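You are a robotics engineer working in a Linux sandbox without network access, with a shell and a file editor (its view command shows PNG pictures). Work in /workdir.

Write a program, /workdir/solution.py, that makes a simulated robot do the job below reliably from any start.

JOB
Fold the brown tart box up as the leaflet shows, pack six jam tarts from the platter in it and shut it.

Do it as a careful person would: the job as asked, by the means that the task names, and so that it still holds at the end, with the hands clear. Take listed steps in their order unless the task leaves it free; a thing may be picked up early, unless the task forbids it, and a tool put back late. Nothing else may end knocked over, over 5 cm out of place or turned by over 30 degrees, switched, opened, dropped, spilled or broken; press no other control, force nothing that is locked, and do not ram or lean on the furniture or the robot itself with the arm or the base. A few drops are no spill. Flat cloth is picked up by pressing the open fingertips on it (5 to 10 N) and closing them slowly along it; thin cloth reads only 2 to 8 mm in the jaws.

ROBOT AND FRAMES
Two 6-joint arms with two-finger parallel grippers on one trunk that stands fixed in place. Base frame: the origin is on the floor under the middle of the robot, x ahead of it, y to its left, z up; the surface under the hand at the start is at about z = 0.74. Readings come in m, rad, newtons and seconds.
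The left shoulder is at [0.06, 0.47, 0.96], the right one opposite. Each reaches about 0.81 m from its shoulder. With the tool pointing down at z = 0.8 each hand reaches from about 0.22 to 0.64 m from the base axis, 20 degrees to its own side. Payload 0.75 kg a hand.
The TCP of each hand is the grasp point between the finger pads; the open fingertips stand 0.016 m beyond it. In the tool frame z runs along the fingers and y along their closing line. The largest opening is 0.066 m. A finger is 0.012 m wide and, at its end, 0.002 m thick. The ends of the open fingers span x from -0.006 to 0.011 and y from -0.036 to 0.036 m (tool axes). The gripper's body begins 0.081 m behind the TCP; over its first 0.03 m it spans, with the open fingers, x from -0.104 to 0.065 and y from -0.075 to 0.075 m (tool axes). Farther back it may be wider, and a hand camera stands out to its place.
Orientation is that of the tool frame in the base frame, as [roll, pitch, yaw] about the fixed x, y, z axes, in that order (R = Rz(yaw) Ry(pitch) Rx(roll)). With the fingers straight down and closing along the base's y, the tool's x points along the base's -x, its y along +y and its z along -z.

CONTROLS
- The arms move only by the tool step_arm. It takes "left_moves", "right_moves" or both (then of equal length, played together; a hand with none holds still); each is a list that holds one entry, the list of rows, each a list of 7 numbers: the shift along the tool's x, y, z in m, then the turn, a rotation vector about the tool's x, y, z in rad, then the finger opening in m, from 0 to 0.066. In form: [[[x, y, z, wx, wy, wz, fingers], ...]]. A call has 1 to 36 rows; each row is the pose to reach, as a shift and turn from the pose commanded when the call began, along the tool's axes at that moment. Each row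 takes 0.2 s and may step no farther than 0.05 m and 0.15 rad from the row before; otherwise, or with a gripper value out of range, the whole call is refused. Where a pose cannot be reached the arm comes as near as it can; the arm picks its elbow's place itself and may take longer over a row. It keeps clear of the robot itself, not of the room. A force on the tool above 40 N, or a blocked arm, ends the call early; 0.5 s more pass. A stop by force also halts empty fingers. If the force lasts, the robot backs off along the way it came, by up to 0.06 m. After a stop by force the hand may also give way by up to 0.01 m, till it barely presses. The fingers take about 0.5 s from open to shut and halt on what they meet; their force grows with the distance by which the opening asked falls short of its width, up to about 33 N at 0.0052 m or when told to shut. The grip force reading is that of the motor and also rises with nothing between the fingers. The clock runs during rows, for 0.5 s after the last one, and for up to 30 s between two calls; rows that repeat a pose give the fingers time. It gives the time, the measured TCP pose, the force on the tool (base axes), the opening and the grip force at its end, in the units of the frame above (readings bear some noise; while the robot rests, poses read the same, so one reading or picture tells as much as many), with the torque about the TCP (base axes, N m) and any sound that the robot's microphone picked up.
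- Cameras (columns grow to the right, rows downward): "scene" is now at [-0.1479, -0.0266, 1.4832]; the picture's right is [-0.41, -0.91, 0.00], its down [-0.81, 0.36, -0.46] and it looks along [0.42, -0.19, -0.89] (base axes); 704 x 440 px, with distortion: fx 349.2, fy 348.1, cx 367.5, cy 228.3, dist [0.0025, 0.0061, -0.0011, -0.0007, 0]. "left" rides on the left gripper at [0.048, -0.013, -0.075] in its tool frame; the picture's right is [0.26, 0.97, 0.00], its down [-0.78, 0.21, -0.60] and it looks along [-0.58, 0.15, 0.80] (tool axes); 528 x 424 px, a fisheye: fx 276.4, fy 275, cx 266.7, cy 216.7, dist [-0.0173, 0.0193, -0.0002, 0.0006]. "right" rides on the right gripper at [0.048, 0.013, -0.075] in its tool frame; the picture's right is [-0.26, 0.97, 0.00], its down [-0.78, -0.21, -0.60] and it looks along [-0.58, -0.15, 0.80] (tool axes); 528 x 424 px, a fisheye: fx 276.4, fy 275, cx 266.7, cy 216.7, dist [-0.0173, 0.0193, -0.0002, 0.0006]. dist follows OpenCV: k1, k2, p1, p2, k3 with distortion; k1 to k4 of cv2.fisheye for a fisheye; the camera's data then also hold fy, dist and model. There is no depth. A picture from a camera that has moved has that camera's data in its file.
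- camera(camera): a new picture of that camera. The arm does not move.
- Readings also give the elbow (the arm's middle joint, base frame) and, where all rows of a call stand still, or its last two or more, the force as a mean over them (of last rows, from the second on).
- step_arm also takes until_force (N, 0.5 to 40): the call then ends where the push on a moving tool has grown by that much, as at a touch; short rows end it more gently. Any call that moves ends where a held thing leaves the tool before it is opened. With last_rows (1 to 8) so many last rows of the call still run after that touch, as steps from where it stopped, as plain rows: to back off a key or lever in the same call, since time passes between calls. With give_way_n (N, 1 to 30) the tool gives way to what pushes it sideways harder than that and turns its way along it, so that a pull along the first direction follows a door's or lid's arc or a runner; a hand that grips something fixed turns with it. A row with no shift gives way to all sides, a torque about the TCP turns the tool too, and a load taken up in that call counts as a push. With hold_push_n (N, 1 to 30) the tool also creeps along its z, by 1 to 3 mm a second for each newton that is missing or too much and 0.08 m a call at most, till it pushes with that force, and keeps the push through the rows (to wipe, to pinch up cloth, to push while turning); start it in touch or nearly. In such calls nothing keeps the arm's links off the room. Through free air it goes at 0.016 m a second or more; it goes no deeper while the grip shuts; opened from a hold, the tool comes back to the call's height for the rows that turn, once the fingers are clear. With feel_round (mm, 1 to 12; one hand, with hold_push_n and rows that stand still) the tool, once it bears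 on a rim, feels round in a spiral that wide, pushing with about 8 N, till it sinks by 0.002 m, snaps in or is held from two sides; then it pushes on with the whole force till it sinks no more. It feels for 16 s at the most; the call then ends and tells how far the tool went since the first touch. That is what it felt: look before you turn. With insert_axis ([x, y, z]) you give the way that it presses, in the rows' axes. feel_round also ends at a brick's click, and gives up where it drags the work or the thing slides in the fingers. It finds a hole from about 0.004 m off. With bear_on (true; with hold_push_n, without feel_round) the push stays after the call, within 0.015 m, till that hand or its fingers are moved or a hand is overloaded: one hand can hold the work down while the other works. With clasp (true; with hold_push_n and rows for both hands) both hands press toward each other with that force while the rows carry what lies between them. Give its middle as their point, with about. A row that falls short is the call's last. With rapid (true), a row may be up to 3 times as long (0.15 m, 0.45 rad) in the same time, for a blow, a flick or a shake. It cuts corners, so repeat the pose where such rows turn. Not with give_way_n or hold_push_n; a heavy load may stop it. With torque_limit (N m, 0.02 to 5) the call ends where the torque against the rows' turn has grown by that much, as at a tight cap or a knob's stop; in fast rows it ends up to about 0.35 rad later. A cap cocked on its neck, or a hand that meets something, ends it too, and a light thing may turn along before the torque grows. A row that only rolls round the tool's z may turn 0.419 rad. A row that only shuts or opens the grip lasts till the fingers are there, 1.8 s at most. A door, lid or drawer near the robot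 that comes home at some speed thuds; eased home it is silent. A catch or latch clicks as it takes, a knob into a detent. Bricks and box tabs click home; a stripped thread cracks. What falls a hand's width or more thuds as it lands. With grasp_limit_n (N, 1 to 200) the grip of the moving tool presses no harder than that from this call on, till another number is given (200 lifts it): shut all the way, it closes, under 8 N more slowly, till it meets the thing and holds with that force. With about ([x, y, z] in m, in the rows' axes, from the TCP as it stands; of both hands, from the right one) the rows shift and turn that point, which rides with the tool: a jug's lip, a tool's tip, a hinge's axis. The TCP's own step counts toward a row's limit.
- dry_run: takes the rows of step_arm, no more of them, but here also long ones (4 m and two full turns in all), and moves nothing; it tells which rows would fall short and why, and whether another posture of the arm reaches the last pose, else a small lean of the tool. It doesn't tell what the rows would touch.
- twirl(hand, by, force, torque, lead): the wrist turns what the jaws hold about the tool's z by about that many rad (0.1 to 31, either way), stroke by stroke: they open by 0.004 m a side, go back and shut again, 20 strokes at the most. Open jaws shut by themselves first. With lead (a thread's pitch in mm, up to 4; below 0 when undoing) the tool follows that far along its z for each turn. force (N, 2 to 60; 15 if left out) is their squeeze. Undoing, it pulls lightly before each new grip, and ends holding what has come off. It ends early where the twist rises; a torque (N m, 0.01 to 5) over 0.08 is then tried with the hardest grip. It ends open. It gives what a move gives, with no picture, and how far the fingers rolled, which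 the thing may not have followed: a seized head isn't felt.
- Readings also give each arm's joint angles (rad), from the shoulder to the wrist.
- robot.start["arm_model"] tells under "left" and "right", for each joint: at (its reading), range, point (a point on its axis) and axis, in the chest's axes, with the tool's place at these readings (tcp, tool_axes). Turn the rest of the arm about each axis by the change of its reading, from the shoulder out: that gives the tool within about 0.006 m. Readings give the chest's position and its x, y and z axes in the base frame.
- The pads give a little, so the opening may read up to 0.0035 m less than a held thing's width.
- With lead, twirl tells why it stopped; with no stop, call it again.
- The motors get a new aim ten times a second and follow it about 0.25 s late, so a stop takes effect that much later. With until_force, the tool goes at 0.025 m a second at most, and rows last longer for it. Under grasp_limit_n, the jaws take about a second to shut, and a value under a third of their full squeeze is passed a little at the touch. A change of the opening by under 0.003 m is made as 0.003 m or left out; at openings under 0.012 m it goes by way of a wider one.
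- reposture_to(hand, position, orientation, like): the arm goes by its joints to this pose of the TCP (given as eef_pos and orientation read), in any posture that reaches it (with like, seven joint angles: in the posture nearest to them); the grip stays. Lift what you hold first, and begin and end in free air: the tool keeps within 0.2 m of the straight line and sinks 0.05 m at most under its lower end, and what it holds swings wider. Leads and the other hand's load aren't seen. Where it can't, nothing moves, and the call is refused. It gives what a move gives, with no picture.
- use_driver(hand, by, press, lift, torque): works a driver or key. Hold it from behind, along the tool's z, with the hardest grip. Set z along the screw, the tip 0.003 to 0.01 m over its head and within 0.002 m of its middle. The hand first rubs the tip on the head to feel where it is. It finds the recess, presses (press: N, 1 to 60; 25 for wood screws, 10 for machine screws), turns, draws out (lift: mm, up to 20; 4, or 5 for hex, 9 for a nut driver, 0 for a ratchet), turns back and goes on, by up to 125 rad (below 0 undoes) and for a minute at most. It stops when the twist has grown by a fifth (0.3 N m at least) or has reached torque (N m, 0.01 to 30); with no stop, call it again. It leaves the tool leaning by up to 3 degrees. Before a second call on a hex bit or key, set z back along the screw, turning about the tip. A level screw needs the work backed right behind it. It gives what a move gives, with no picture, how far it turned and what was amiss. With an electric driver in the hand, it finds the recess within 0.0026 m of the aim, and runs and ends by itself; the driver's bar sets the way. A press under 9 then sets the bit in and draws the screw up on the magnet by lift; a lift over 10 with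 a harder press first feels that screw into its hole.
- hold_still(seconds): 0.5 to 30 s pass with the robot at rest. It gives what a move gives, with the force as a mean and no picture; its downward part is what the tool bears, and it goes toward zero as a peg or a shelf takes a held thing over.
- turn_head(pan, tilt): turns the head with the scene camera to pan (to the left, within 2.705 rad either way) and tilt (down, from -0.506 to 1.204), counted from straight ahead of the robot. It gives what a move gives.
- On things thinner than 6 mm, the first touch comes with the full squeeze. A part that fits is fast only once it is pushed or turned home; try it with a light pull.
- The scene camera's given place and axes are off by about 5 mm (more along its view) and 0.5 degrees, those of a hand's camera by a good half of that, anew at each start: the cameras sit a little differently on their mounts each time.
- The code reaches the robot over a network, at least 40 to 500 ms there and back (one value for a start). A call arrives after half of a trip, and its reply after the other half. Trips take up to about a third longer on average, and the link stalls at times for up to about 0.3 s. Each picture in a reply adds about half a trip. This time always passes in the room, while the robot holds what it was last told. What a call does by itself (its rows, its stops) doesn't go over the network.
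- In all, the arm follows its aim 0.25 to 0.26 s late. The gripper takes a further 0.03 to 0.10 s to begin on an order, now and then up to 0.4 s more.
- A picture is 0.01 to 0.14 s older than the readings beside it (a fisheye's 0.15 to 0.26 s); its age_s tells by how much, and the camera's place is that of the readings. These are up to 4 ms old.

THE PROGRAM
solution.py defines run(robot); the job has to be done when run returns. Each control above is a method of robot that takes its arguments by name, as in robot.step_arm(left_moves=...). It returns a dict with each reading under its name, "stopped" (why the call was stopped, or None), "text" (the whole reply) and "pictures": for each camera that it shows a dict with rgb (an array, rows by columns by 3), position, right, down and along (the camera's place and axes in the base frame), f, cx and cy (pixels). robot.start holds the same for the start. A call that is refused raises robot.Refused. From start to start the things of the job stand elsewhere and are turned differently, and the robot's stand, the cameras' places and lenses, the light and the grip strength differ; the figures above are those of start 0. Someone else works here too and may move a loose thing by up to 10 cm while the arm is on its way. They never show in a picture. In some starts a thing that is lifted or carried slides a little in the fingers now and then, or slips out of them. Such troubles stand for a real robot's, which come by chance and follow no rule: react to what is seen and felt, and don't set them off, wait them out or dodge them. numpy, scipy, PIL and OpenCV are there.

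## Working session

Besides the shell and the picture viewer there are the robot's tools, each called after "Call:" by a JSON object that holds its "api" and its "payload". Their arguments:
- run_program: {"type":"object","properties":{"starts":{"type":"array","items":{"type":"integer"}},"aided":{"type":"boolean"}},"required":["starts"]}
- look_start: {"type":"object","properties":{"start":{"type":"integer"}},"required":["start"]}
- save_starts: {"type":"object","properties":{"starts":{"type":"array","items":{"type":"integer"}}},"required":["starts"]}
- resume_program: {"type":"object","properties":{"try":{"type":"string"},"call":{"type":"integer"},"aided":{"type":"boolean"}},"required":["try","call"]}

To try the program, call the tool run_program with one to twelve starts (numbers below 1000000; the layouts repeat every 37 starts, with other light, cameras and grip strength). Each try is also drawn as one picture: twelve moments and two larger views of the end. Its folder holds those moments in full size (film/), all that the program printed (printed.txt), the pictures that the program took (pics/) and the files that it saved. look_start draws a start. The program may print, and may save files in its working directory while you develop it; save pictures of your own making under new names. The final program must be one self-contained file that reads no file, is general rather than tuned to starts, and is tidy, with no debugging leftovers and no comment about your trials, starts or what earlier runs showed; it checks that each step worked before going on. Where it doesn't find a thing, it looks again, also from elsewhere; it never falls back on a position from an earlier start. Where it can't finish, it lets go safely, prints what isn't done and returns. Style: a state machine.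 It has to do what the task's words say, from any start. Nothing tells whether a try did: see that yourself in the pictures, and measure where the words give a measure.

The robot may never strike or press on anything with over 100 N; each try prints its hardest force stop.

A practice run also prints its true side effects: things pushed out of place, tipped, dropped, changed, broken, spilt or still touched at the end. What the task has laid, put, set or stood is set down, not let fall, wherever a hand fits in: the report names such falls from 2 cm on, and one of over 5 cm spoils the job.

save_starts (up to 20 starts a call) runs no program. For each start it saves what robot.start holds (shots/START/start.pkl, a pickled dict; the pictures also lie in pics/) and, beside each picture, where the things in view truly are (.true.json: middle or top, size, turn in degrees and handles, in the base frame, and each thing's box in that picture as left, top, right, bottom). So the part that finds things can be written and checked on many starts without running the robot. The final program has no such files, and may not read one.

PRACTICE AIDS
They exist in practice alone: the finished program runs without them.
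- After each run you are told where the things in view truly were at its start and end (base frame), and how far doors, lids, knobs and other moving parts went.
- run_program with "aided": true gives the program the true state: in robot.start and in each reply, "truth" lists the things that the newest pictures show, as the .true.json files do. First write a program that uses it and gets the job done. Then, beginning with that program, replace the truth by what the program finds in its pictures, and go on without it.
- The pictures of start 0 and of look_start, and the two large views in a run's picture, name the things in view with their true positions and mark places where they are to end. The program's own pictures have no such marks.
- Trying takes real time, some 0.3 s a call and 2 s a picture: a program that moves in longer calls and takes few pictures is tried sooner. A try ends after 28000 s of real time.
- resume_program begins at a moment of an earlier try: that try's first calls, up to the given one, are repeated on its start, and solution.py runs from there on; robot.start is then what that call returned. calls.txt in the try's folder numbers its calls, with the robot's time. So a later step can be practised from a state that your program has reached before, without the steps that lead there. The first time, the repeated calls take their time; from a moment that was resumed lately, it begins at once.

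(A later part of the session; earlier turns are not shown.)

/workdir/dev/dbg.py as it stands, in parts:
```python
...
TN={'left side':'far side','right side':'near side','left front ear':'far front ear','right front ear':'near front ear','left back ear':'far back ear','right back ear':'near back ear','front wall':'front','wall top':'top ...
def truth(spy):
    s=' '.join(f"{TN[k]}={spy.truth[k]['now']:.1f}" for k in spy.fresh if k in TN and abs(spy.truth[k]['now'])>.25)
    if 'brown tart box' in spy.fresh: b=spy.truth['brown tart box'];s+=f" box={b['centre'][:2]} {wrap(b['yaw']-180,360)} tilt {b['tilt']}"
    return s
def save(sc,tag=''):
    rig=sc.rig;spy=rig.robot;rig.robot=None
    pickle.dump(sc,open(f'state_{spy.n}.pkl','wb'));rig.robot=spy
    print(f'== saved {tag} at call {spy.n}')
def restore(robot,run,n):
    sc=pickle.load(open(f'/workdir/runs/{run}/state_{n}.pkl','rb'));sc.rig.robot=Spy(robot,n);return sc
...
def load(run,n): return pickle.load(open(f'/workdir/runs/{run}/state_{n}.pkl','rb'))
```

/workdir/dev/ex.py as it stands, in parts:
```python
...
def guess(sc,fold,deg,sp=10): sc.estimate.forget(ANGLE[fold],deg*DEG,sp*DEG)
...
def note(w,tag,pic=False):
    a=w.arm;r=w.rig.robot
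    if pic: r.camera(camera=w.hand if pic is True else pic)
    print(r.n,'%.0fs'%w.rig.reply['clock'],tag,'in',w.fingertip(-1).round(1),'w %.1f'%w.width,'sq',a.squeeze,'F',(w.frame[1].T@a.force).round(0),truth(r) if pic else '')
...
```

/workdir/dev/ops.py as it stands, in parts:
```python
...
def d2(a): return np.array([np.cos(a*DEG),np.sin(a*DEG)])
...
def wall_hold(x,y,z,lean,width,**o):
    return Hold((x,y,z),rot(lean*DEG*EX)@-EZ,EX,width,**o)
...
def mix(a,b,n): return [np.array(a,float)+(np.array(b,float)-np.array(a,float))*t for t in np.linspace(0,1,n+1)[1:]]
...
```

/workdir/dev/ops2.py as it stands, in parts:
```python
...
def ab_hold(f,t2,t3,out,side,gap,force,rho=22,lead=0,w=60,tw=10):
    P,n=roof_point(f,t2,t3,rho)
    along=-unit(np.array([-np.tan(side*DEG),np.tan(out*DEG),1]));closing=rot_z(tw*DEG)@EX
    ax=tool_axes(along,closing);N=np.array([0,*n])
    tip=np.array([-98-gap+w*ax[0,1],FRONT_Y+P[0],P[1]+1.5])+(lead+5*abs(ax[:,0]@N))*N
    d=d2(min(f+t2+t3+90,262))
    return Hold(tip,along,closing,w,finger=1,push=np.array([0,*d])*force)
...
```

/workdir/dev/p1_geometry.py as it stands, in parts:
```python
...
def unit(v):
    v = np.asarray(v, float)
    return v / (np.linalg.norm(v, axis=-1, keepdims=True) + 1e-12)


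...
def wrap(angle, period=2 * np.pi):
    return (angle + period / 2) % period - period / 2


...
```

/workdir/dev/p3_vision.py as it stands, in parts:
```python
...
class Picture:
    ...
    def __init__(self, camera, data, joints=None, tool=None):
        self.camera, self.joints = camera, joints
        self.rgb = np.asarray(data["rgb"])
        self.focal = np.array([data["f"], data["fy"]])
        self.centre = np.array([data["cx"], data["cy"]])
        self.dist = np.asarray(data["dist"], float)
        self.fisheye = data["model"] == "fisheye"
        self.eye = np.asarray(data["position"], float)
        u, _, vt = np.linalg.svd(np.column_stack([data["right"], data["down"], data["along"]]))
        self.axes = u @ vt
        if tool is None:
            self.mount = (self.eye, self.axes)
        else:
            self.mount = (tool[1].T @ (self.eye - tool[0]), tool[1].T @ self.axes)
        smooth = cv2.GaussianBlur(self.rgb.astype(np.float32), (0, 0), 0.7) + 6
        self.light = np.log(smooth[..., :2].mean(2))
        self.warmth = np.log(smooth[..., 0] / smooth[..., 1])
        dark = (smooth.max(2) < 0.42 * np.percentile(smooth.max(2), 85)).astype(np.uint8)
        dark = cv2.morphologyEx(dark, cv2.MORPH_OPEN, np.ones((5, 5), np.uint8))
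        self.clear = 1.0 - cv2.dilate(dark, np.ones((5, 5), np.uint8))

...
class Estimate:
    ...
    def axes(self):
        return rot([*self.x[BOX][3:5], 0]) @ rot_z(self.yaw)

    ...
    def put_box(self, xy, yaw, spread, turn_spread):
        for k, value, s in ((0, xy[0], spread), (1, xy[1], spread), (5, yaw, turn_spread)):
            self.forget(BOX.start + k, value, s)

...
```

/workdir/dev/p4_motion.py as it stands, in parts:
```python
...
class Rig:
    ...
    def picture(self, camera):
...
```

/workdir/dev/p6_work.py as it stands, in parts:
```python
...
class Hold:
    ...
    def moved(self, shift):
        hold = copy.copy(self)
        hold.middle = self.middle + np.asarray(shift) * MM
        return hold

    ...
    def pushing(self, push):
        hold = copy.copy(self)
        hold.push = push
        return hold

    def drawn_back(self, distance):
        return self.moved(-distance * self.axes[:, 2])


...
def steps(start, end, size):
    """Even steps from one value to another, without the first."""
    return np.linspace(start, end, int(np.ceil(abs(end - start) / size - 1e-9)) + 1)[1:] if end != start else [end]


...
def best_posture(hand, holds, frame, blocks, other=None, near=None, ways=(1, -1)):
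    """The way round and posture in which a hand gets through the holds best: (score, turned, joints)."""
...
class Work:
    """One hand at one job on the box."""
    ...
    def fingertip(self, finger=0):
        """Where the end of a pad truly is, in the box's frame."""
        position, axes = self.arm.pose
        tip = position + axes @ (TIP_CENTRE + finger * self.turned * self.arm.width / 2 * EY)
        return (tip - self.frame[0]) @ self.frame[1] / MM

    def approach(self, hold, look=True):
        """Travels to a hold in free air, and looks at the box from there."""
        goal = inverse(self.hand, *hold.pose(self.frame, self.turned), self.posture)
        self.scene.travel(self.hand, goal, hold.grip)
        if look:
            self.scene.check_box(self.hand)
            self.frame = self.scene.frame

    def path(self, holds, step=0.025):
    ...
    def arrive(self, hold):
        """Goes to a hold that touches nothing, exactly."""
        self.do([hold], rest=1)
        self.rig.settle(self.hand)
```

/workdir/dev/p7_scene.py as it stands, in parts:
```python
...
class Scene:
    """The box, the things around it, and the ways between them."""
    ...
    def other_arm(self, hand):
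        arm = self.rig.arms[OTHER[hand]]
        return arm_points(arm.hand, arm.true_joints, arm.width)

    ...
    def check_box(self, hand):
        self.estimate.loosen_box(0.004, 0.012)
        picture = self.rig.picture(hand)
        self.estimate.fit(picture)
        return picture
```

Call:
{"api": "resume_program", "payload": {"try": "101_start3", "call": 251, "aided": true}}

```text
start 3: the program ran to its end; ended at 465 s after 39 calls; force stops 0; side effects: tart box inner is still touched; tart box right side is still touched; tart box left side is still touched; picture: runs/103_start3/film.png
truly, at the start (base frame, m): brown tart box middle [0.439, -0.214, 0.742], turned 173.0 degrees; jam tart middle [0.573, 0.11, 0.761], turned 18.0 degrees; brown tart box inside top [0.438, -0.215, 0.743], turned 173.0 degrees; jam tart middle [0.577, 0.196, 0.761], turned 42.0 degrees; jam tart middle [0.566, 0.018, 0.761], turned 32.0 degrees; jam tart middle [0.491, 0.204, 0.761], turned 78.0 degrees; jam tart middle [0.486, 0.11, 0.761], turned 1.0 degrees; jam tart middle [0.483, 0.027, 0.761], turned 43.0 degrees; brown tart box front wall middle [0.454, -0.091, 0.742], turned to -0.1 degrees (shut 90.0, open 0.0); brown tart box right front ear middle [0.338, -0.074, 0.742], turned to 0.0 degrees (shut 90.0, open 0.0); brown tart box wall top middle [0.458, -0.067, 0.742], turned to -0.0 degrees (shut 90.0, open 0.0); brown tart box right side middle [0.321, -0.198, 0.742], turned to 0.0 degrees (shut 90.0, open 0.0); brown tart box inner wall middle [0.461, -0.042, 0.742], turned to -0.0 degrees (shut 90.0, open 0.0); brown tart box left front ear middle [0.572, -0.104, 0.742], turned to 0.0 degrees (shut 90.0, open 0.0); brown tart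 box left side middle [0.556, -0.229, 0.742], turned to 0.0 degrees (shut 90.0, open 0.0); platter middle [0.529, 0.111, 0.745], turned -3.0 degrees
truly, at the end (base frame, m): brown tart box middle [0.409, -0.225, 0.741], turned -179.0 degrees; jam tart middle [0.574, 0.114, 0.761], turned 17.0 degrees; brown tart box inside top [0.409, -0.226, 0.743], turned -179.0 degrees; jam tart middle [0.579, 0.2, 0.761], turned 41.0 degrees; jam tart middle [0.565, 0.023, 0.761], turned 31.0 degrees; jam tart middle [0.493, 0.209, 0.761], turned 77.0 degrees; jam tart middle [0.487, 0.116, 0.761], turned 1.0 degrees; jam tart middle [0.483, 0.033, 0.761], turned 43.0 degrees; brown tart box right front ear middle [0.329, -0.129, 0.771], turned to 92.7 degrees (shut 90.0, open 0.0); brown tart box left side middle [0.505, -0.223, 0.763], turned to 92.1 degrees (shut 90.0, open 0.0); brown tart box left back ear middle [0.482, -0.322, 0.762], turned to 88.1 degrees (shut 90.0, open 0.0); brown tart box inner wall middle [0.407, -0.129, 0.794], turned to 88.3 degrees (shut 90.0, open 0.0); brown tart box wall top middle [0.407, -0.109, 0.786], turned to 6.6 degrees (shut 90.0, open 0.0); brown tart box front wall middle [0.407, -0.116, 0.762], turned to 71.7 degrees (shut 90.0, open 0.0); brown tart box right side middle [0.305, -0.227, 0.762], turned to 71.1 degrees (shut 90.0, open 0.0); brown tart box back wall middle [0.411, -0.346, 0.751], turned to 25.2 degrees (shut 90.0, open 0.0)
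truly, parts that move: brown tart box front wall turns from 90 (shut) to 0 (open) degrees: -0.1 at the start, -0.1 to 78.6 on the way, 71.7 at the end; brown tart box right front ear turns from 90 (shut) to 0 (open) degrees: 0 at the start, 0 to 92.7 on the way, 92.7 at the end; brown tart box wall top turns from 90 (shut) to 0 (open) degrees: -0 at the start, -0 to 6.6 on the way, 6.6 at the end; brown tart box right side turns from 90 (shut) to 0 (open) degrees: 0 at the start, 0 to 73 on the way, 71.1 at the end; brown tart box inner wall turns from 90 (shut) to 0 (open) degrees: -0 at the start, -0 to 88.3 on the way, 88.3 at the end; brown tart box left front ear turns from 90 (shut) to 0 (open) degrees: 0 at the start, 0 to 88.7 on the way, 85.8 at the end; brown tart box left side turns from 90 (shut) to 0 (open) degrees: 0 at the start, 0 to 92.1 on the way, 92.1 at the end; brown tart box right back ear turns from 90 (shut) to 0 (open) degrees: 90 at the start, 90 to 90 on the way, 90 at the end
ont ear=88.7 back=25.2 box=[0.404, -0.214] -1.0 tilt 0
== saved  at call 269
   look 271 0.40 [ 409.64 -198.26] -5.2 {'front': 42.0, 'top': 1.0, 'inner': 57.0, 'back': 30.3, 'lid': -6.7, 'far side': 87.8, 'far front ear': 67.1, 'far back ear': 87.4, 'near side': 74.1, 'near front ear': 65.7, 'near back ear': 90.0} | far side=89.6 far back ear=88.2 near front ear=67.0 inner=57.0 top=1.5 back=25.2 front=37.8 far front ear=85.4 box=[0.404, -0.213] -2.0 tilt 0
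277 451s start in [-116.9  145.4   46.9] w 63.5 sq 0.1 F [ 2. -4. -1.] far side=89.7 far back ear=88.2 near front ear=67.0 inner=57.0 top=1.5 front=37.8 back=25.2 far front ear=85.4 box=[0.404, -0.213] -2.0 tilt 0
279 453s (58, 2, 61) B [-59.8 119.1  64.1] want [-57.4 120.4  65. ] in [-120.1  111.8   45.6] w 63.5 sq 0.0 F [-2.  5.  1.] far side=89.7 near front ear=67.0 far back ear=88.2 inner=57.2 top=1.5 front=40.9 back=25.2 far front ear=85.8 box=[0.404, -0.213] -2.0 tilt 0
281 456s (72, 3, 66) B [-60.5 102.   63. ] want [-59.3 101.5  65.1] in [-118.7   92.3   39.8] w 63.5 sq 0.4 F [-1.  6.  2.] near front ear=72.6 far side=89.7 far back ear=88.2 inner=67.9 top=2.7 front=54.4 back=25.2 near side=67.9 box=[0.404, -0.213] -2.0 tilt 0
283 458s (90, 4, 72) B [-60.3  84.1  58.4] want [-59.6  80.4  58.7] in [-116.6   73.5   30.3] w 63.8 sq 0.5 F [-7. 15. 11.] near front ear=79.1 far side=90.6 far back ear=88.2 inner=87.0 top=5.9 front=63.0 near side=69.4 back=25.2 box=[0.405, -0.215] -1.0 tilt 0
285 460s (90, 5, 76) B [-58.5  73.2  58.3] want [-41.6  79.8  57.3] in [-114.8   64.    30.4] w 63.5 sq 0.1 F [-13.  16.  13.] near front ear=83.4 far side=92.1 far back ear=88.2 inner=88.0 top=6.2 front=65.6 near side=70.4 back=25.2 box=[0.407, -0.221] 1.0 tilt 0
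287 462s (90, 12, 98) B [-56.8  66.7  59.2] want [-39.8  78.   48.1] in [-114.3   60.1   33.5] w 63.3 sq 0.0 F [-14.  20.  20.] near front ear=88.8 far side=92.1 far back ear=88.1 inner=88.0 top=6.5 front=69.3 near side=70.7 back=25.2 box=[0.409, -0.224] 1.0 tilt 0
289 464s (90, 25, 110) B [-55.9  63.9  59.5] want [-38.3  79.1  39.3] in [-114.7   59.4   36.5] w 63.3 sq 0.1 F [-15.  18.  23.] near front ear=92.7 far side=92.1 far back ear=88.1 inner=88.1 top=6.6 front=71.7 near side=71.0 back=25.2 box=[0.409, -0.225] 1.0 tilt 0
290 464s scene in [-114.7   59.4   36.5] w 63.3 sq 0.1 F [-15.  18.  23.] near front ear=92.7 far side=92.1 far back ear=88.1 inner=88.2 top=6.6 front=71.7 near side=71.1 back=25.2 box=[0.409, -0.225] 1.0 tilt 0
== saved  at call 290
```

```bash
cd /workdir; head -12 runs/103_start3/printed.txt | cut -c1-420; ls runs/103_start3/pics | tr '\n' ' '; cat dev/mont.py
```

```text
   look 252 0.50 [ 402. -198.] -3.0 {'front': 8.0, 'top': 1.0, 'inner': 57.0, 'back': 30.6, 'lid': -6.9, 'far side': 76.6, 'far front ear': 67.1, 'far back ear': 87.4, 'near side': 73.1, 'near front ear': 65.7, 'near back ear': 90.0} | near side=73.0 far side=71.4 near front ear=63.3 far front ear=66.7 near back ear=90.0 front=15.2 far back ear=88.2 inner=56.6 box=[0.408, -0.21] -4.0 tilt 0
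255 419s held in [ 99.5 -34.3  19.6] w 2.0 sq 33.5 F [ 1. -0. 17.] far side=89.9 far back ear=88.2 back=25.2 far front ear=66.9 near back ear=90.0 front=6.2 near side=72.8 box=[0.407, -0.207] -4.0 tilt 0
   look 257 0.54 [ 409.64 -198.26] -5.2 {'front': 6.6, 'top': 1.0, 'inner': 57.0, 'back': 30.3, 'lid': -6.7, 'far side': 87.8, 'far front ear': 67.1, 'far back ear': 87.4, 'near side': 74.1, 'near front ear': 65.7, 'near back ear': 90.0} | far side=89.9 far back ear=88.2 inner=56.5 top=1.2 near front ear=63.3 back=25.2 front=6.1 far front ear=67.0 box=[0.407, -0.207] -4.0 tilt 0
264 431s start [-53.1 171.9   7.4] in [-53.1 169.   10.2] w 4.0 sq 0.1 F [-0.  1. -2.] far side=89.9 inner=56.5 far back ear=88.2 top=1.2 front=6.1 near front ear=63.3 back=25.2 far front ear=67.1 box=[0.407, -0.207] -4.0 tilt 0
266 433s under [-49.7 145.6   3.8] in [-49.7 143.1   6.2] w 3.5 sq 0.1 F [-5.  7.  5.] far side=89.9 inner=62.2 top=1.8 far back ear=88.2 front=6.3 near front ear=63.3 back=25.2 far front ear=67.2 box=[0.407, -0.207] -4.0 tilt 0
268 437s raised [-55.3  95.8  49.7] in [-55.4  93.   52.6] w 4.0 sq 0.1 F [-3.  7.  5.] far side=89.3 top=2.1 near front ear=84.6 inner=57.1 front=78.6 far back ear=88.2 far front ear=88.7 back=25.2 box=[0.404, -0.214] -1.0 tilt 0
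== saved  at call 269
   look 271 0.40 [ 409.64 -198.26] -5.2 {'front': 42.0, 'top': 1.0, 'inner': 57.0, 'back': 30.3, 'lid': -6.7, 'far side': 87.8, 'far front ear': 67.1, 'far back ear': 87.4, 'near side': 74.1, 'near front ear': 65.7, 'near back ear': 90.0} | far side=89.6 far back ear=88.2 near front ear=67.0 inner=57.0 top=1.5 back=25.2 front=37.8 far front ear=85.4 box=[0.404, -0.213] -2.0 tilt 0
277 451s start in [-116.9  145.4   46.9] w 63.5 sq 0.1 F [ 2. -4. -1.] far side=89.7 far back ear=88.2 near front ear=67.0 inner=57.0 top=1.5 front=37.8 back=25.2 far front ear=85.4 box=[0.404, -0.213] -2.0 tilt 0
279 453s (58, 2, 61) B [-59.8 119.1  64.1] want [-57.4 120.4  65. ] in [-120.1  111.8   45.6] w 63.5 sq 0.0 F [-2.  5.  1.] far side=89.7 near front ear=67.0 far back ear=88.2 inner=57.2 top=1.5 front=40.9 back=25.2 far front ear=85.8 box=[0.404, -0.213] -2.0 tilt 0
281 456s (72, 3, 66) B [-60.5 102.   63. ] want [-59.3 101.5  65.1] in [-118.7   92.3   39.8] w 63.5 sq 0.4 F [-1.  6.  2.] near front ear=72.6 far side=89.7 far back ear=88.2 inner=67.9 top=2.7 front=54.4 back=25.2 near side=67.9 box=[0.404, -0.213] -2.0 tilt 0
283 458s (90, 4, 72) B [-60.3  84.1  58.4] want [-59.6  80.4  58.7] in [-116.6   73.5   30.3] w 63.8 sq 0.5 F [-7. 15. 11.] near front ear=79.1 far side=90.6 far back ear=88.2 inner=87.0 top=5.9 front=63.0 near side=69.4 back=25.2 box=[0.405, -0.215] -1.0 tilt 0
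298_right.json 298_right.png 299_right.json 299_right.png 302_right.json 302_right.png 304_left.json 304_left.png 311_left.json 311_left.png 313_left.json 313_left.png 316_left.json 316_left.png 319_left.json 319_left.png 325_left.json 325_left.png 327_left.json 327_left.png 329_left.json 329_left.png 331_left.json 331_left.png 333_left.json 333_left.png 336_left.json 336_left.png 338_left.json 338_left.png 339_scene.json 339_scene.png import sys,glob
from PIL import Image, ImageDraw
def mont(files,cols=3,scale=1.0,out='/tmp/m.png'):
    ims=[Image.open(f).convert('RGB') for f in files]
    w=int(max(i.width for i in ims)*scale);h=int(max(i.height for i in ims)*scale)
    W=Image.new('RGB',(w*cols,h*((len(ims)+cols-1)//cols)))
    for k,(i,f) in enumerate(zip(ims,files)):
        i=i.resize((int(i.width*scale),int(i.height*scale)),Image.LANCZOS); ImageDraw.Draw(i).text((3,3),f.split('/')[-1],fill=(255,255,0))
        W.paste(i,(w*(k%cols),h*(k//cols)))
    W.save(out)
if __name__=='__main__':
    mont(sys.argv[3:],int(sys.argv[1]),float(sys.argv[2]))
```

```bash
cd /workdir/runs/103_start3/pics; python ../../../dev/mont.py 3 1.0 313_left.png 316_left.png 325_left.png 329_left.png 331_left.png 339_scene.png
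```

```text
(no output)
```

View /tmp/m.png

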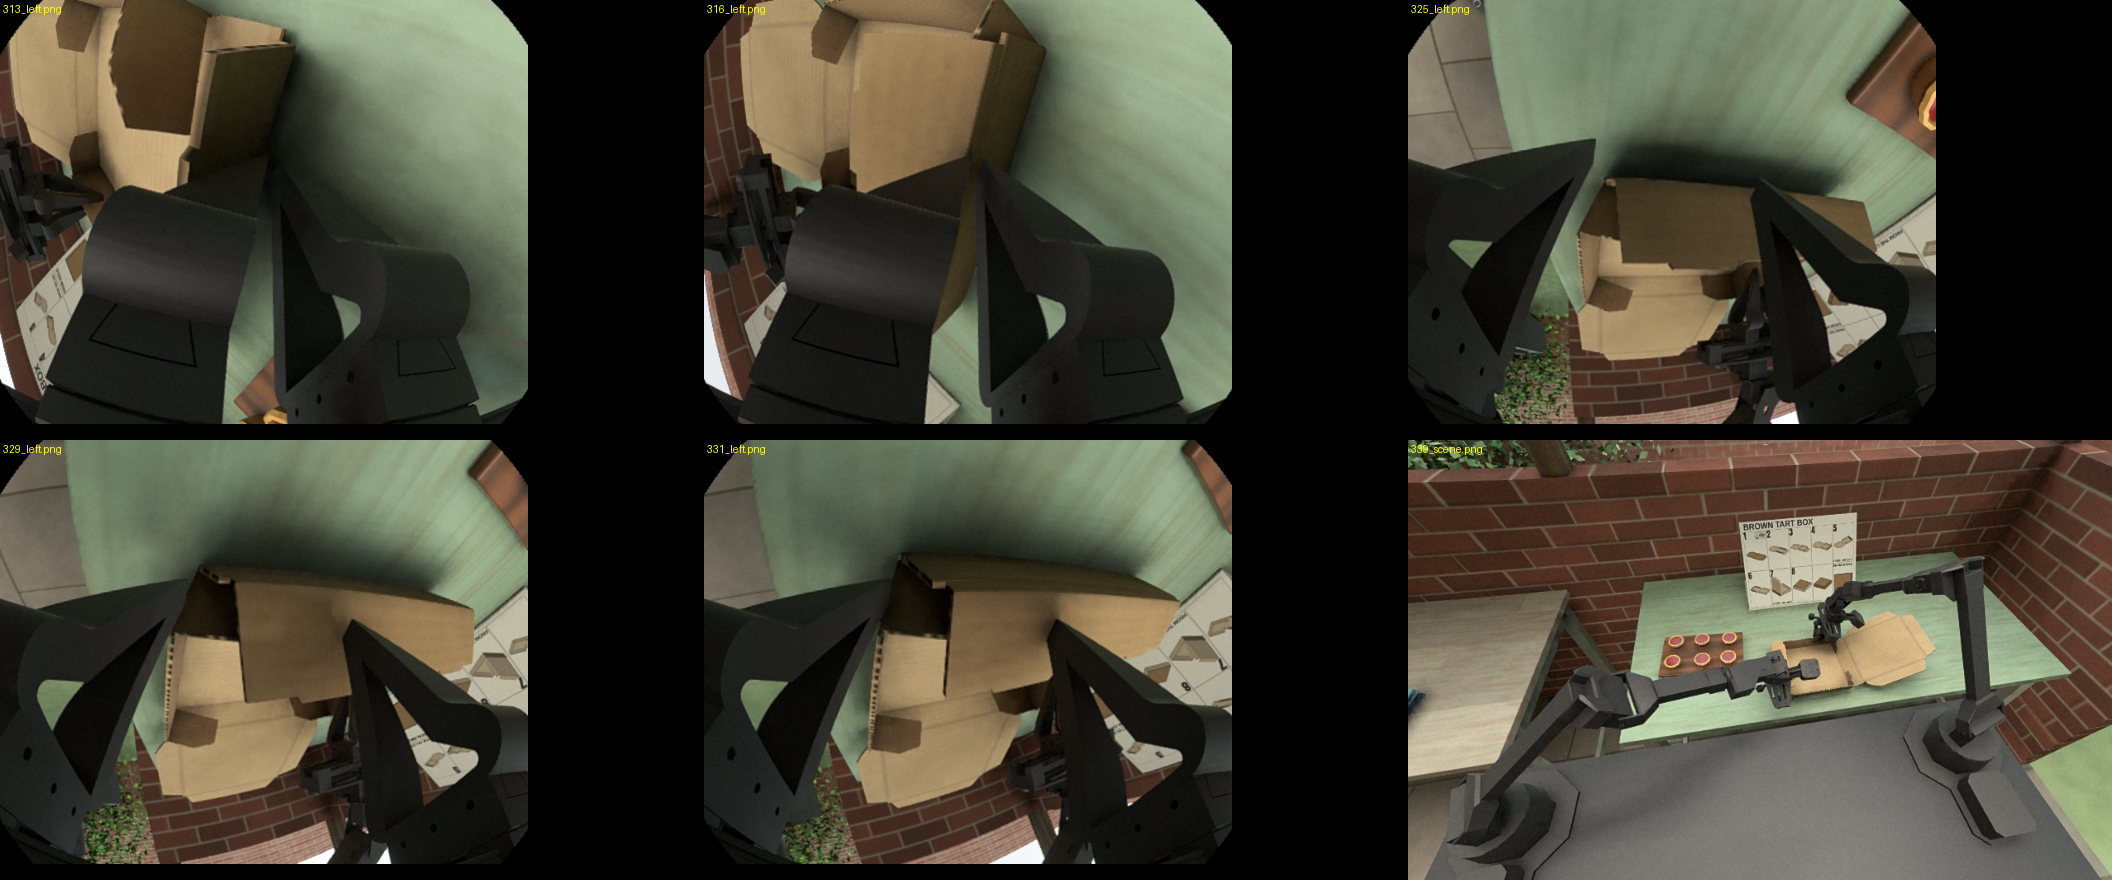

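```bash
cd /workdir/runs/103_start3; ls *.png; python ../../dev/mont.py 2 0.95 o252_loc.png o257_loc.png o271_loc.png pics/319_left.png
```

```text
film.png
o252_loc.png
o257_loc.png
o271_loc.png
```

View /tmp/m.png

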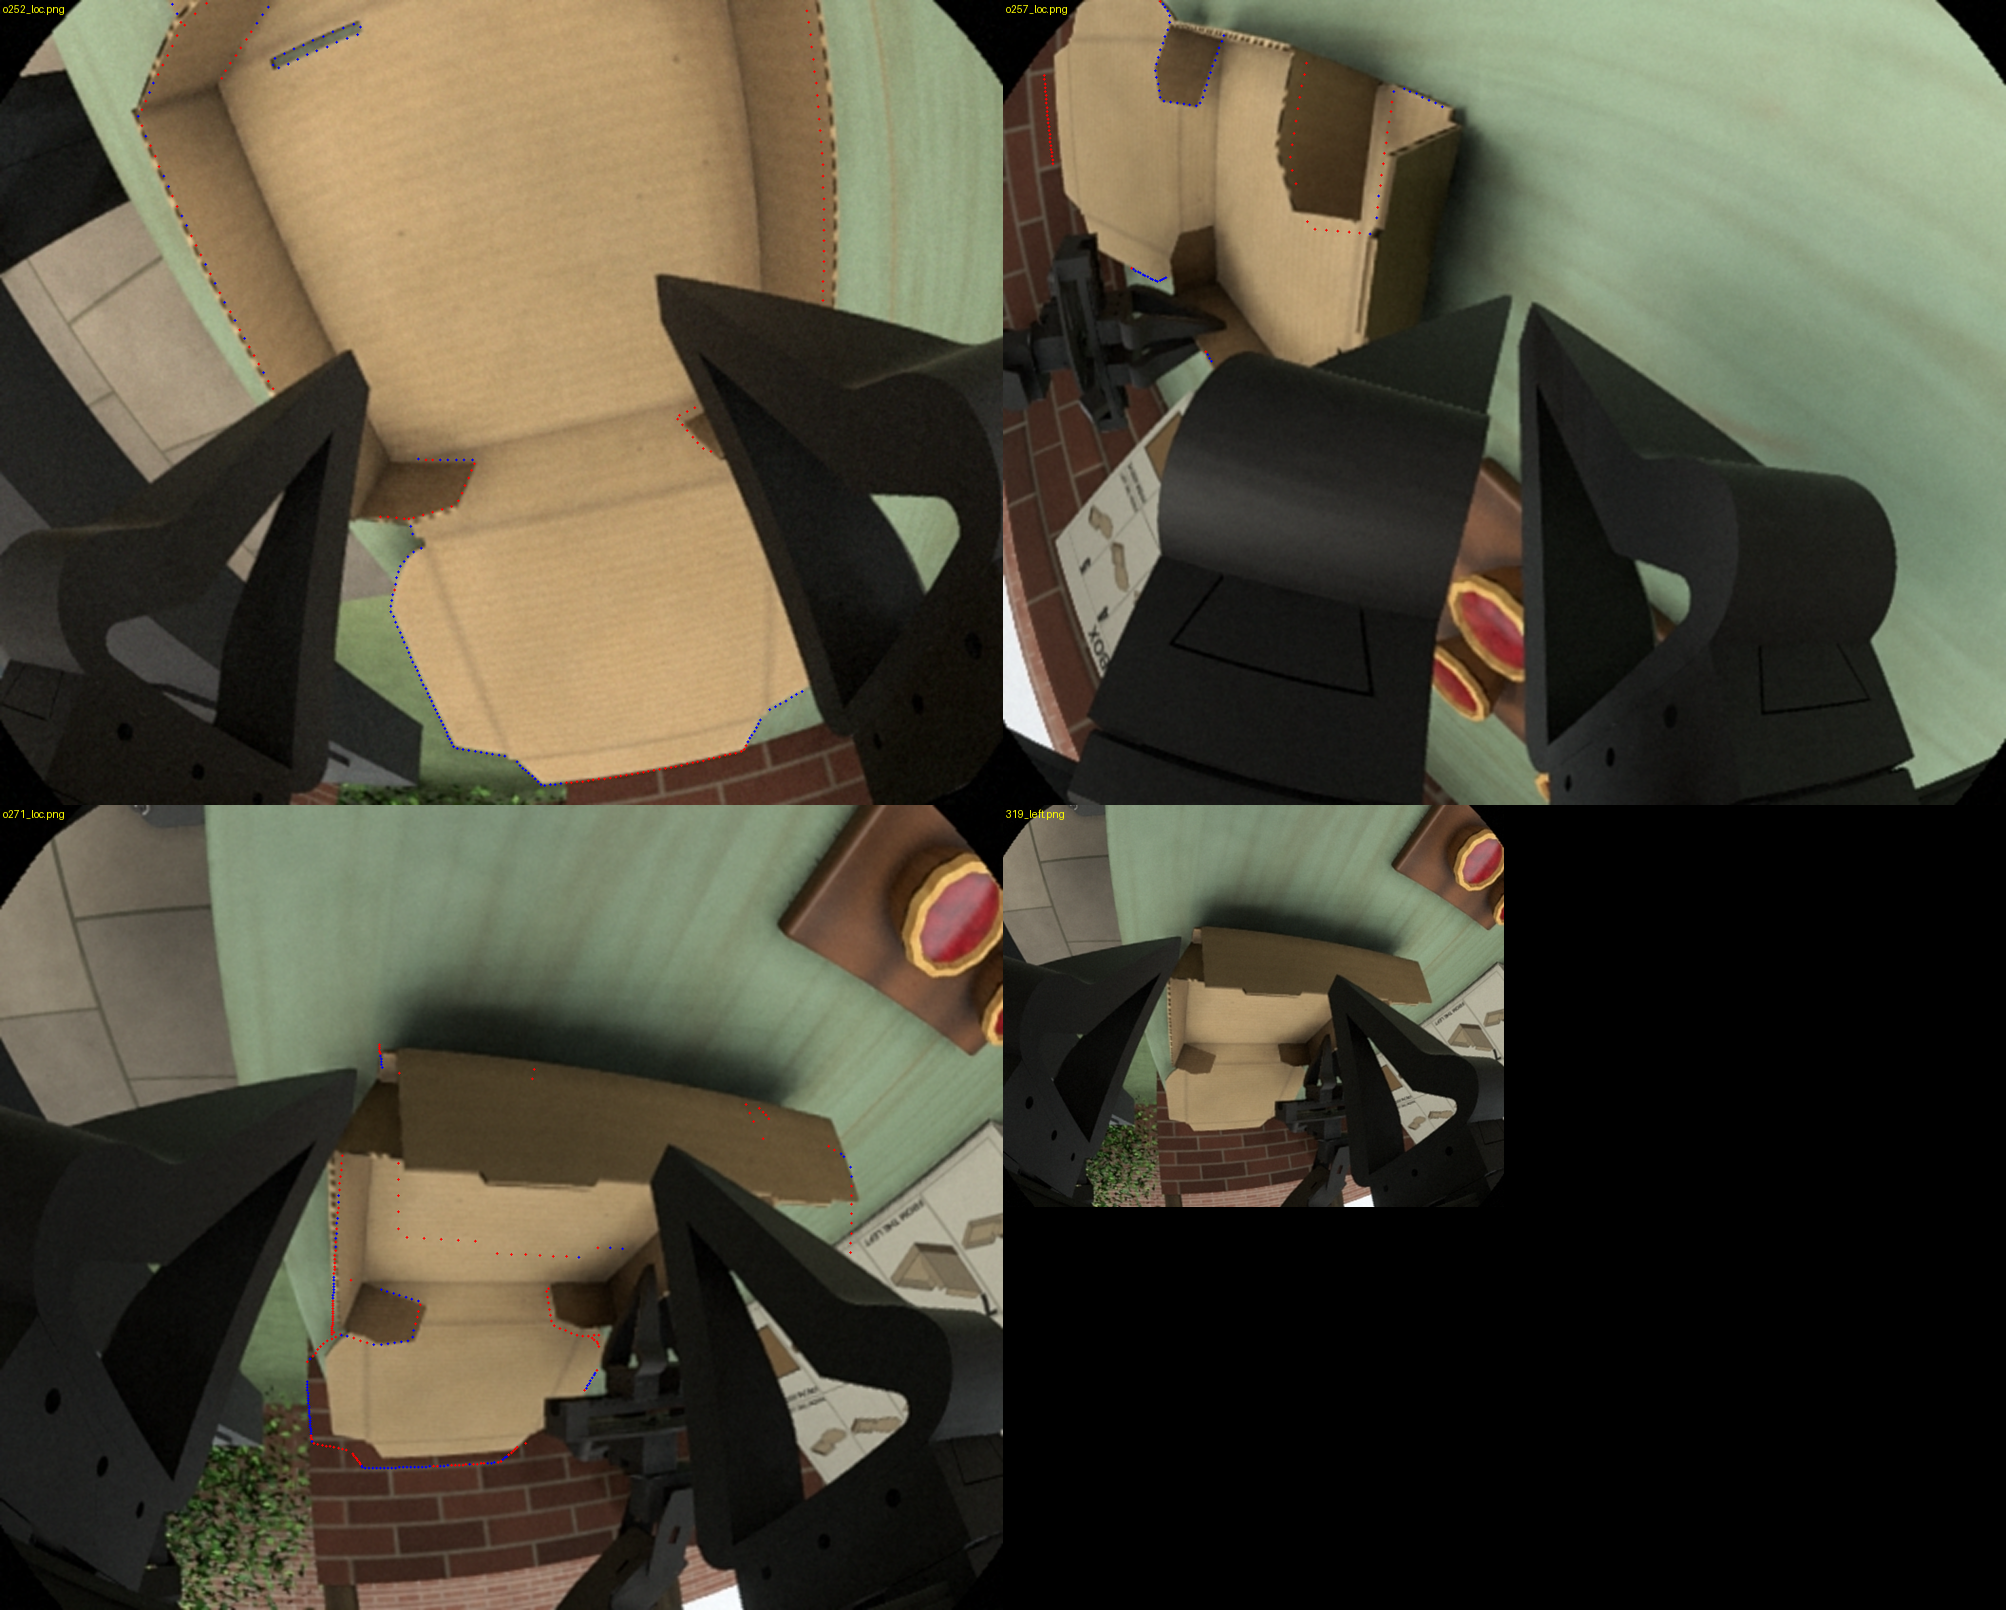

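```bash
cd /workdir
cat >> dev/ex.py <<'EOF'
GAUGE=np.array([-.001,.007])
def record(sc,p,tag=''):
    r=sc.rig.robot
    pickle.dump(dict(camera=p.camera,data=p.data,joints=p.joints,tool=p.tool,x=sc.estimate.x.copy(),cov=sc.estimate.cov.copy(),truth=copy.deepcopy(r.truth),fresh=list(r.fresh),arms={h:(a.joints,a.width) for h,a in sc.rig.arms.items()}),open(f'rec_{r.n:03d}_{p.camera}.pkl','wb'))
def aid(sc):
    r=sc.rig.robot;e=sc.estimate
    if 'brown tart box' in r.fresh:
        b=r.truth['brown tart box'];e.put_box(np.array(b['centre'][:2])+GAUGE,wrap(b['yaw']-180,360)*DEG,.002,.01)
    for k in r.fresh:
        if k in TN: guess(sc,TN[k],r.truth[k]['now'],1)
def _aided(self,hand):
    for c in dict.fromkeys(('scene',hand)):
        p=self.rig.picture(c);aid(self);record(self,p)
    print('   aided',self.rig.robot.n,truth(self.rig.robot));return p
def use_truth(): Scene.check_box=_aided
EOF
sed -i 's/        self.camera, self.joints = camera, joints/        self.camera, self.joints, self.data, self.tool = camera, joints, data, tool/' dev/p3_vision.py
cat >> dev/ops2.py <<'EOF'
def hold_side(sc,y=-35,lean=18,s=-1):
    op=wall_hold(s*(SIDE_X+6),y,14,lean,32);up=wall_hold(s*SIDE_X,y,14,lean,3,grip=0)
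    r=Work(sc,'right',[op.drawn_back(70),op,up])
    r.approach(op.drawn_back(70),look=False);r.do([op,wall_hold(s*(SIDE_X+3),y,14,lean,14),up,up,up,up,up.pushing(PIN),up.pushing(PIN)],rest=1);note(r,'held')
    guess(sc,'near side' if s<0 else 'far side',90,2)
    return r,up,op
def raise_only(sc,x=35):
    def at(P,force): return Hold((x,FRONT_Y+P[0],P[1]+1.5),-unit(np.array([-.3,1,1])),rot(-45*DEG*EX)@EY,4,finger=1,push=np.array([0,*force],float))
    def RH(a,force=1): return at(41*d2(a)+1.5*d2(a-90),force*np.interp(a,(20,88),(3,7))*d2(a+90))
    R=[RH(a) for a in steps(8,95,7)]
    low=lambda u,z: at((u,z-1.5),(0,0))
    first=low(80,16)
    w=Work(sc,'left',[first.drawn_back(50),first]+R[::3])
    w.approach(first.drawn_back(50));w.do([first]);w.arrive(low(70,8));note(w,'start %s'%w.fingertip(1).round(1))
    w.do([low(60,5),low(50,5),low(40,5),low(40,5)],10,rest=1);note(w,'under %s'%w.fingertip(1).round(1),True)
    w.do(R,10,rest=1);note(w,'raised %s'%w.fingertip(1).round(1),True)
    w.do([RH(a,0) for a in steps(95,40,10)]+[low(60,30),low(90,70)],rest=1)
    guess(sc,'front',42,5)
EOF
cat > solution.py <<'EOF'
import sys;sys.path.insert(0,'/workdir/dev')
from ops2 import *
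def run(robot):
    sc=restore(robot,'101_start3',251);r=sc.rig.robot;e=sc.estimate;use_truth()
    guess(sc,'top',1,1);guess(sc,'inner',57,2);sc.check_box('right')
    held=hold_side(sc,s=1)
    raise_only(sc);save(sc)
    K=[(42,1,57,22,15,30,0),(58,2,61,22,20,30,2),(72,3,66,22,25,27,3),(90,4,72,22,30,22,4),(90,5,76,22,30,0,4),(90,12,98,20,26,0,8),(90,25,110,18,22,0,8)]
    AB=lambda k,**o: ab_hold(*k,w=64,tw=0,**o)
    first=AB(K[0],lead=12)
    plan=[first.moved(40*EZ),first]+[AB(k) for k in K]
    w=Work(sc,'left',plan)
    w.approach(first.moved(40*EZ));w.arrive(first);note(w,'start',True)
    for a,b in zip(K,K[1:]):
        w.do([AB(k) for k in [a]+mix(a,b,4)],rest=1);note(w,'%s B %s want %s'%(b[:3],w.fingertip(1).round(1),(AB(b).middle/MM+32*AB(b).axes[:,1]).round(1)),True);save(sc)
    note(w,'scene','scene');save(sc)
EOF
```

```text
(no output)
```

Call:
{"api": "resume_program", "payload": {"try": "101_start3", "call": 251, "aided": true}}

```text
start 3: the program crashed; ended at 419 s after 4 calls; force stops 0; side effects: tart box left side is still touched; picture: runs/104_start3/film.png
truly, at the start (base frame, m): brown tart box middle [0.439, -0.214, 0.742], turned 173.0 degrees; jam tart middle [0.573, 0.11, 0.761], turned 18.0 degrees; brown tart box inside top [0.438, -0.215, 0.743], turned 173.0 degrees; jam tart middle [0.577, 0.196, 0.761], turned 42.0 degrees; jam tart middle [0.566, 0.018, 0.761], turned 32.0 degrees; jam tart middle [0.491, 0.204, 0.761], turned 78.0 degrees; jam tart middle [0.486, 0.11, 0.761], turned 1.0 degrees; jam tart middle [0.483, 0.027, 0.761], turned 43.0 degrees; brown tart box front wall middle [0.454, -0.091, 0.742], turned to -0.1 degrees (shut 90.0, open 0.0); brown tart box right front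 ear middle [0.338, -0.074, 0.742], turned to 0.0 degrees (shut 90.0, open 0.0); brown tart box wall top middle [0.458, -0.067, 0.742], turned to -0.0 degrees (shut 90.0, open 0.0); brown tart box right side middle [0.321, -0.198, 0.742], turned to 0.0 degrees (shut 90.0, open 0.0); brown tart box inner wall middle [0.461, -0.042, 0.742], turned to -0.0 degrees (shut 90.0, open 0.0); brown tart box left front ear middle [0.572, -0.104, 0.742], turned to 0.0 degrees (shut 90.0, open 0.0); brown tart box left side middle [0.556, -0.229, 0.742], turned to 0.0 degrees (shut 90.0, open 0.0); platter middle [0.529, 0.111, 0.745], turned -3.0 degrees
truly, at the end (base frame, m): brown tart box middle [0.413, -0.205, 0.741], turned 175.0 degrees; jam tart middle [0.574, 0.114, 0.761], turned 17.0 degrees; brown tart box inside top [0.413, -0.207, 0.743], turned 175.0 degrees; jam tart middle [0.579, 0.2, 0.761], turned 41.0 degrees; jam tart middle [0.565, 0.023, 0.761], turned 31.0 degrees; jam tart middle [0.493, 0.209, 0.761], turned 77.0 degrees; jam tart middle [0.487, 0.116, 0.761], turned 1.0 degrees; jam tart middle [0.483, 0.033, 0.761], turned 43.0 degrees; brown tart box left side middle [0.509, -0.214, 0.763], turned to 90.2 degrees (shut 90.0, open 0.0); brown tart box left back ear middle [0.475, -0.311, 0.763], turned to 88.2 degrees (shut 90.0, open 0.0); brown tart box back wall middle [0.401, -0.326, 0.751], turned to 25.6 degrees (shut 90.0, open 0.0); brown tart box left front ear middle [0.495, -0.103, 0.763], turned to 66.3 degrees (shut 90.0, open 0.0); brown tart box right back ear middle [0.324, -0.295, 0.769], turned to 90.0 degrees (shut 90.0, open 0.0); brown tart box left lid wing middle [0.499, -0.446, 0.8], turned to 0.1 degrees (shut 90.0, open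 0.0); brown tart box front wall middle [0.425, -0.083, 0.743], turned to 5.2 degrees (shut 90.0, open 0.0); brown tart box right side middle [0.311, -0.195, 0.762], turned to 72.8 degrees (shut 90.0, open 0.0)
truly, parts that move: brown tart box front wall turns from 90 (shut) to 0 (open) degrees: -0.1 at the start, -0.1 to 15.2 on the way, 5.2 at the end; brown tart box right front ear turns from 90 (shut) to 0 (open) degrees: 0 at the start, 0 to 63.3 on the way, 63.3 at the end; brown tart box wall top turns from 90 (shut) to 0 (open) degrees: -0 at the start, -0 to -0 on the way, -0 at the end; brown tart box right side turns from 90 (shut) to 0 (open) degrees: 0 at the start, 0 to 73 on the way, 72.8 at the end; brown tart box inner wall turns from 90 (shut) to 0 (open) degrees: -0 at the start, -0 to 56.6 on the way, 56.6 at the end; brown tart box left front ear turns from 90 (shut) to 0 (open) degrees: 0 at the start, 0 to 66.7 on the way, 66.3 at the end; brown tart box left side turns from 90 (shut) to 0 (open) degrees: 0 at the start, 0 to 90.2 on the way, 90.2 at the end; brown tart box right back ear turns from 90 (shut) to 0 (open) degrees: 90 at the start, 90 to 90 on the way, 90 at the end
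   aided 253 near side=73.0 far side=71.4 near front ear=63.3 far front ear=66.7 near back ear=90.0 front=15.2 far back ear=88.2 inner=56.6 box=[0.408, -0.21] -4.0 tilt 0
255 419s held in [ 99.7 -33.5  19.6] w 1.8 sq 33.5 F [ 2.  1. 18.] 
Traceback (most recent call last):
  File "solution.py", line 7, in run
    raise_only(sc);save(sc)
    ~~~~~~~~~~^^^^
  File "/workdir/dev/ops2.py", line 318, in raise_only
    w=Work(sc,'left',[first.drawn_back(50),first]+R[::3])
  File "/workdir/dev/p6_work.py", line 103, in __init__
    raise Trouble(f"the {hand} hand can't work where the box stands")
lib.Trouble: the left hand can't work where the box stands
```

```bash
cd /workdir; cat > dev/last.sh <<'EOF'
#!/bin/bash
d=$(ls -d /workdir/runs/* | sort | tail -1); echo $d
sed -e 's/near /n./g;s/far /f./g;s/front ear/fe/g;s/back ear/be/g;s/ tilt 0$//' $d/printed.txt | grep -v '^== saved' | head -${1:-12} | cut -c1-${2:-260}
EOF
chmod +x dev/last.sh; dev/last.sh 9
```

```text
/workdir/runs/104_start3
   aided 253 n.side=73.0 f.side=71.4 n.fe=63.3 f.fe=66.7 n.be=90.0 front=15.2 f.be=88.2 inner=56.6 box=[0.408, -0.21] -4.0
255 419s held in [ 99.7 -33.5  19.6] w 1.8 sq 33.5 F [ 2.  1. 18.] 
Traceback (most recent call last):
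  File "solution.py", line 7, in run
    raise_only(sc);save(sc)
```

```bash
cd /workdir/dev; cat > /tmp/t.py <<'EOF'
import sys;sys.path.insert(0,'/workdir/dev')
from ops2 import *
sc=load('103_start3',269)
for x in (-50,0,35):
  for sx,sy in ((.1,1),(.3,1),(.5,1),(.3,1.3),(.5,1.3)):
    def at(P,force): return Hold((x,FRONT_Y+P[0],P[1]+1.5),-unit(np.array([-sx,sy,1])),rot(-45*DEG*EX)@EY,4,finger=1)
    def RH(a,force=1): return at(41*d2(a)+1.5*d2(a-90),0)
    R=[RH(a) for a in steps(8,95,7)]
    first=at((80,14),0)
    H=[first.drawn_back(50),first]+R[::3]
    print(x,sx,sy,best_posture('left',H,sc.frame,sc.obstacles,sc.other_arm('left')) is not None)
    if (x,sx,sy)in((35,.3,1),(0,.3,1)): why('left',H,sc.frame,sc.obstacles,sc.other_arm('left'))
EOF
python /tmp/t.py
```

```text
-50 0.1 1 True
-50 0.3 1 True
-50 0.5 1 False
-50 0.3 1.3 True
-50 0.5 1.3 True
0 0.1 1 False
0 0.3 1 False
left 1 reach 0.534 q4 0.40..0.45 margin [2.15 0.28 0.88 1.65 1.74 2.57] gaps [144.97   7.03  67.89 113.18  61.67  64.87  19.42  15.25] other 101
left 1 reach 0.534 q4 -0.45..-0.40 margin [ 2.15  0.28  0.88  0.82  1.38 -0.26] gaps [144.97   7.03  67.89 113.18  61.67  64.87  19.42  15.25] other 101
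left -1 reach 0.529 q4 0.38..0.44 margin [ 2.14  0.3   0.91  1.61  1.75 -0.24] gaps [ 96.21   7.03  88.55 129.44  78.97  65.45  20.71  21.4 ] other 102
left -1 reach 0.529 q4 -0.44..-0.38 margin [2.14 0.3  0.91 0.84 1.39 2.53] gaps [ 96.21   7.03  88.55 129.44  78.97  65.45  20.71  21.4 ] other 102
0 0.5 1 False
0 0.3 1.3 False
0 0.5 1.3 False
35 0.1 1 False
35 0.3 1 False
left 1 reach 0.558 q4 0.47..0.52 margin [2.2  0.19 0.69 1.81 1.67 2.71] gaps [132.05   2.64  62.85  98.65  56.68  59.22  -0.36   0.64] other 87
left 1 reach 0.558 q4 -0.52..-0.47 margin [ 2.2   0.19  0.69  0.7   1.31 -0.36] gaps [132.05   2.64  62.85  98.65  56.68  59.22  -0.36   0.64] other 87
left -1 reach 0.554 q4 0.45..0.50 margin [ 2.18  0.21  0.73  1.77  1.69 -0.34] gaps [130.91   2.64  62.73  99.71  49.67  59.17  -0.55  -0.18] other 88
left -1 reach 0.554 q4 -0.50..-0.45 margin [2.18 0.21 0.73 0.72 1.33 2.68] gaps [130.91   2.64  62.73  99.71  49.67  59.17  -0.55  -0.18] other 88
35 0.5 1 False
35 0.3 1.3 False
35 0.5 1.3 False
```

```bash
cd /workdir/runs; ls 101_start3 092_start3 091_start3| head -60 | tr '\n' ' '; head -c 1500 092_start3/printed.txt; echo; head -c 1800 101_start3/printed.txt; sed -n 228,232p 101_start3/calls.txt | cut -c1-200
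```

```text
091_start3: calls.txt film film.png o199_loc.png o201_loc.png o209_loc.png o212_loc.png o214_loc.png o226_loc.png pics printed.txt solution.py state_209.pkl state_212.pkl state_226.pkl  092_start3: calls.txt film film.png o229_loc.png o231_loc.png o245_loc.png pics printed.txt solution.py state_229.pkl state_245.pkl  101_start3: calls.txt film film.png o232_loc.png o234_loc.png o248_loc.png o251_loc.png o256_loc.png pics printed.txt solution.py state_248.pkl state_251.pkl state_265.pkl state_269.pkl state_271.pkl state_273.pkl state_280.pkl    look 229 0.59 [ 416.56 -256.75] -4.1 {'front': 20.6, 'back': 31.1, 'lid': -7.5, 'far side': 76.8, 'far front ear': 67.0, 'far back ear': 87.5, 'near side': 73.0, 'near front ear': 65.8, 'near back ear': 90.1} | far side=71.4 near side=73.1 far back ear=88.2 near back ear=90.0 far front ear=66.9 back=25.7 front=21.1 near front ear=63.3 top=0.3 box=[0.414, -0.262] -5.0 tilt 0
== saved  at call 229
   look 231 0.65 [ 413.68 -253.56] -3.8 {'front': 20.8, 'back': 31.1, 'lid': -7.5, 'far side': 76.7, 'far front ear': 67.1, 'far back ear': 87.5, 'near side': 73.0, 'near front ear': 65.7, 'near back ear': 90.1} | top=0.3 front=21.1 near front ear=63.3 far front ear=66.9 near side=73.1 far side=71.4 near back ear=90.0 box=[0.414, -0.262] -5.0 tilt 0
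237 386s start in [-10.7 133.   15.9] w 59.7 sq 0.1 F [-3. -5.  2.] top=0.3 front=21.1 near front ear=63.3 far front ear=66.9 near side=73.1 far side=71.4 near back ear=90.0 box=[0.414, -0.262] -5.0 tilt 0
239 388s bent in [-11.  136.1  20.5] w 28.3 sq 2.4 F [2. 5. 0.] inner=8.0 top=7.1 front=19.4 near front ear=63.3 far front ear=66.8 near side=73.1 far side=71.4 near back ear=90.0 box=[0.412, -0.275] -5.0 tilt 0
   ! 240 step_arm ['stopped in row 6 (right hand): the held thing left the tool; the commanded pose is now the measured one']
241 391s pinned in [-10.4 142.2  12.4] w 13.5 sq 7.7 F [-0.  0.  3.] inner=52.0 top=12.6 front=0.3 near front ear=63.3 far front ear=66.8 near side=73.1 far side=71.4 near back ear=90.0 box=[0.412, -0.2
   look 232 0.49 [ 420. -280.] -3.0 {'front': 20.6, 'back': 31.1, 'lid': -7.5, 'far side': 76.8, 'far front ear': 67.0, 'far back ear': 87.5, 'near side': 73.0, 'near front ear': 65.8, 'near back ear': 90.1} | far side=71.4 near side=73.1 far back ear=88.2 near back ear=90.0 back=25.4 far front ear=66.9 near front ear=63.3 front=21.2 box=[0.418, -0.283] -5.0 tilt 0
   look 234 0.59 [ 416.64 -273.88] -4.3 {'front': 20.8, 'back': 30.6, 'lid': -6.9, 'far side': 76.6, 'far front ear': 67.1, 'far back ear': 87.4, 'near side': 73.1, 'near front ear': 65.7, 'near back ear': 90.0} | top=0.3 front=21.2 near front ear=63.3 far front ear=66.9 near side=73.1 far side=71.4 box=[0.418, -0.283] -5.0 tilt 0
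240 392s start r 15.0 in [-31.5 150.   24.7] w 40.8 sq 0.1 F [ 4.  5. -1.] top=0.3 front=20.3 near front ear=63.3 far front ear=66.9 near side=73.1 far side=71.4 box=[0.418, -0.283] -5.0 tilt 0
242 395s clamp in [-30.6 153.1  39.7] w 7.0 sq 5.3 F [3. 6. 1.] inner=18.1 top=10.2 front=26.4 near front ear=63.3 far front ear=66.8 near side=73.1 far side=71.4 near back ear=90.0 box=[0.419, -0.284] -5.0 tilt 0
244 398s 100 in [-32.  149.   18.8] w 7.7 sq 7.2 F [ 0.  1. 10.] inner=75.7 top=7.0 near front ear=63.3 far front ear=66.8 near side=73.1 far side=71.4 near back ear=90.0 box=[0.421, -0.286] -3.0 tilt 0
246 400s most in [-32.5 142.5   8.4] w 2.0 sq 29.5 F [3. 3. 2.] inner=106.9 top=9.4 near front ear=63.3 far front ear=66.8 near side=73.1 far side=71.4 near back ear=90.0 box=[0.418, -0.288] -4.0 tilt 0
   look 248 0.14 [ 416.64 -273.88] -4.3 {'front': 15.0, 'top': 15.0, 'inner': 70.0, 'back': 30.6, 'lid': -6.9, 'far side': 76.6, 'far front ear': 67.1, 'far back ear': 87.4, 'near side': 73.1, 'near front ear': 65.7, 'near back ear': 90.0} | inner=57.7 top=1.2 front=17.2 near front ea228 375.3 s step_arm
229 375.5 s camera
230 377.1 s step_arm
231 381.4 s step_arm
232 381.6 s camera
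```

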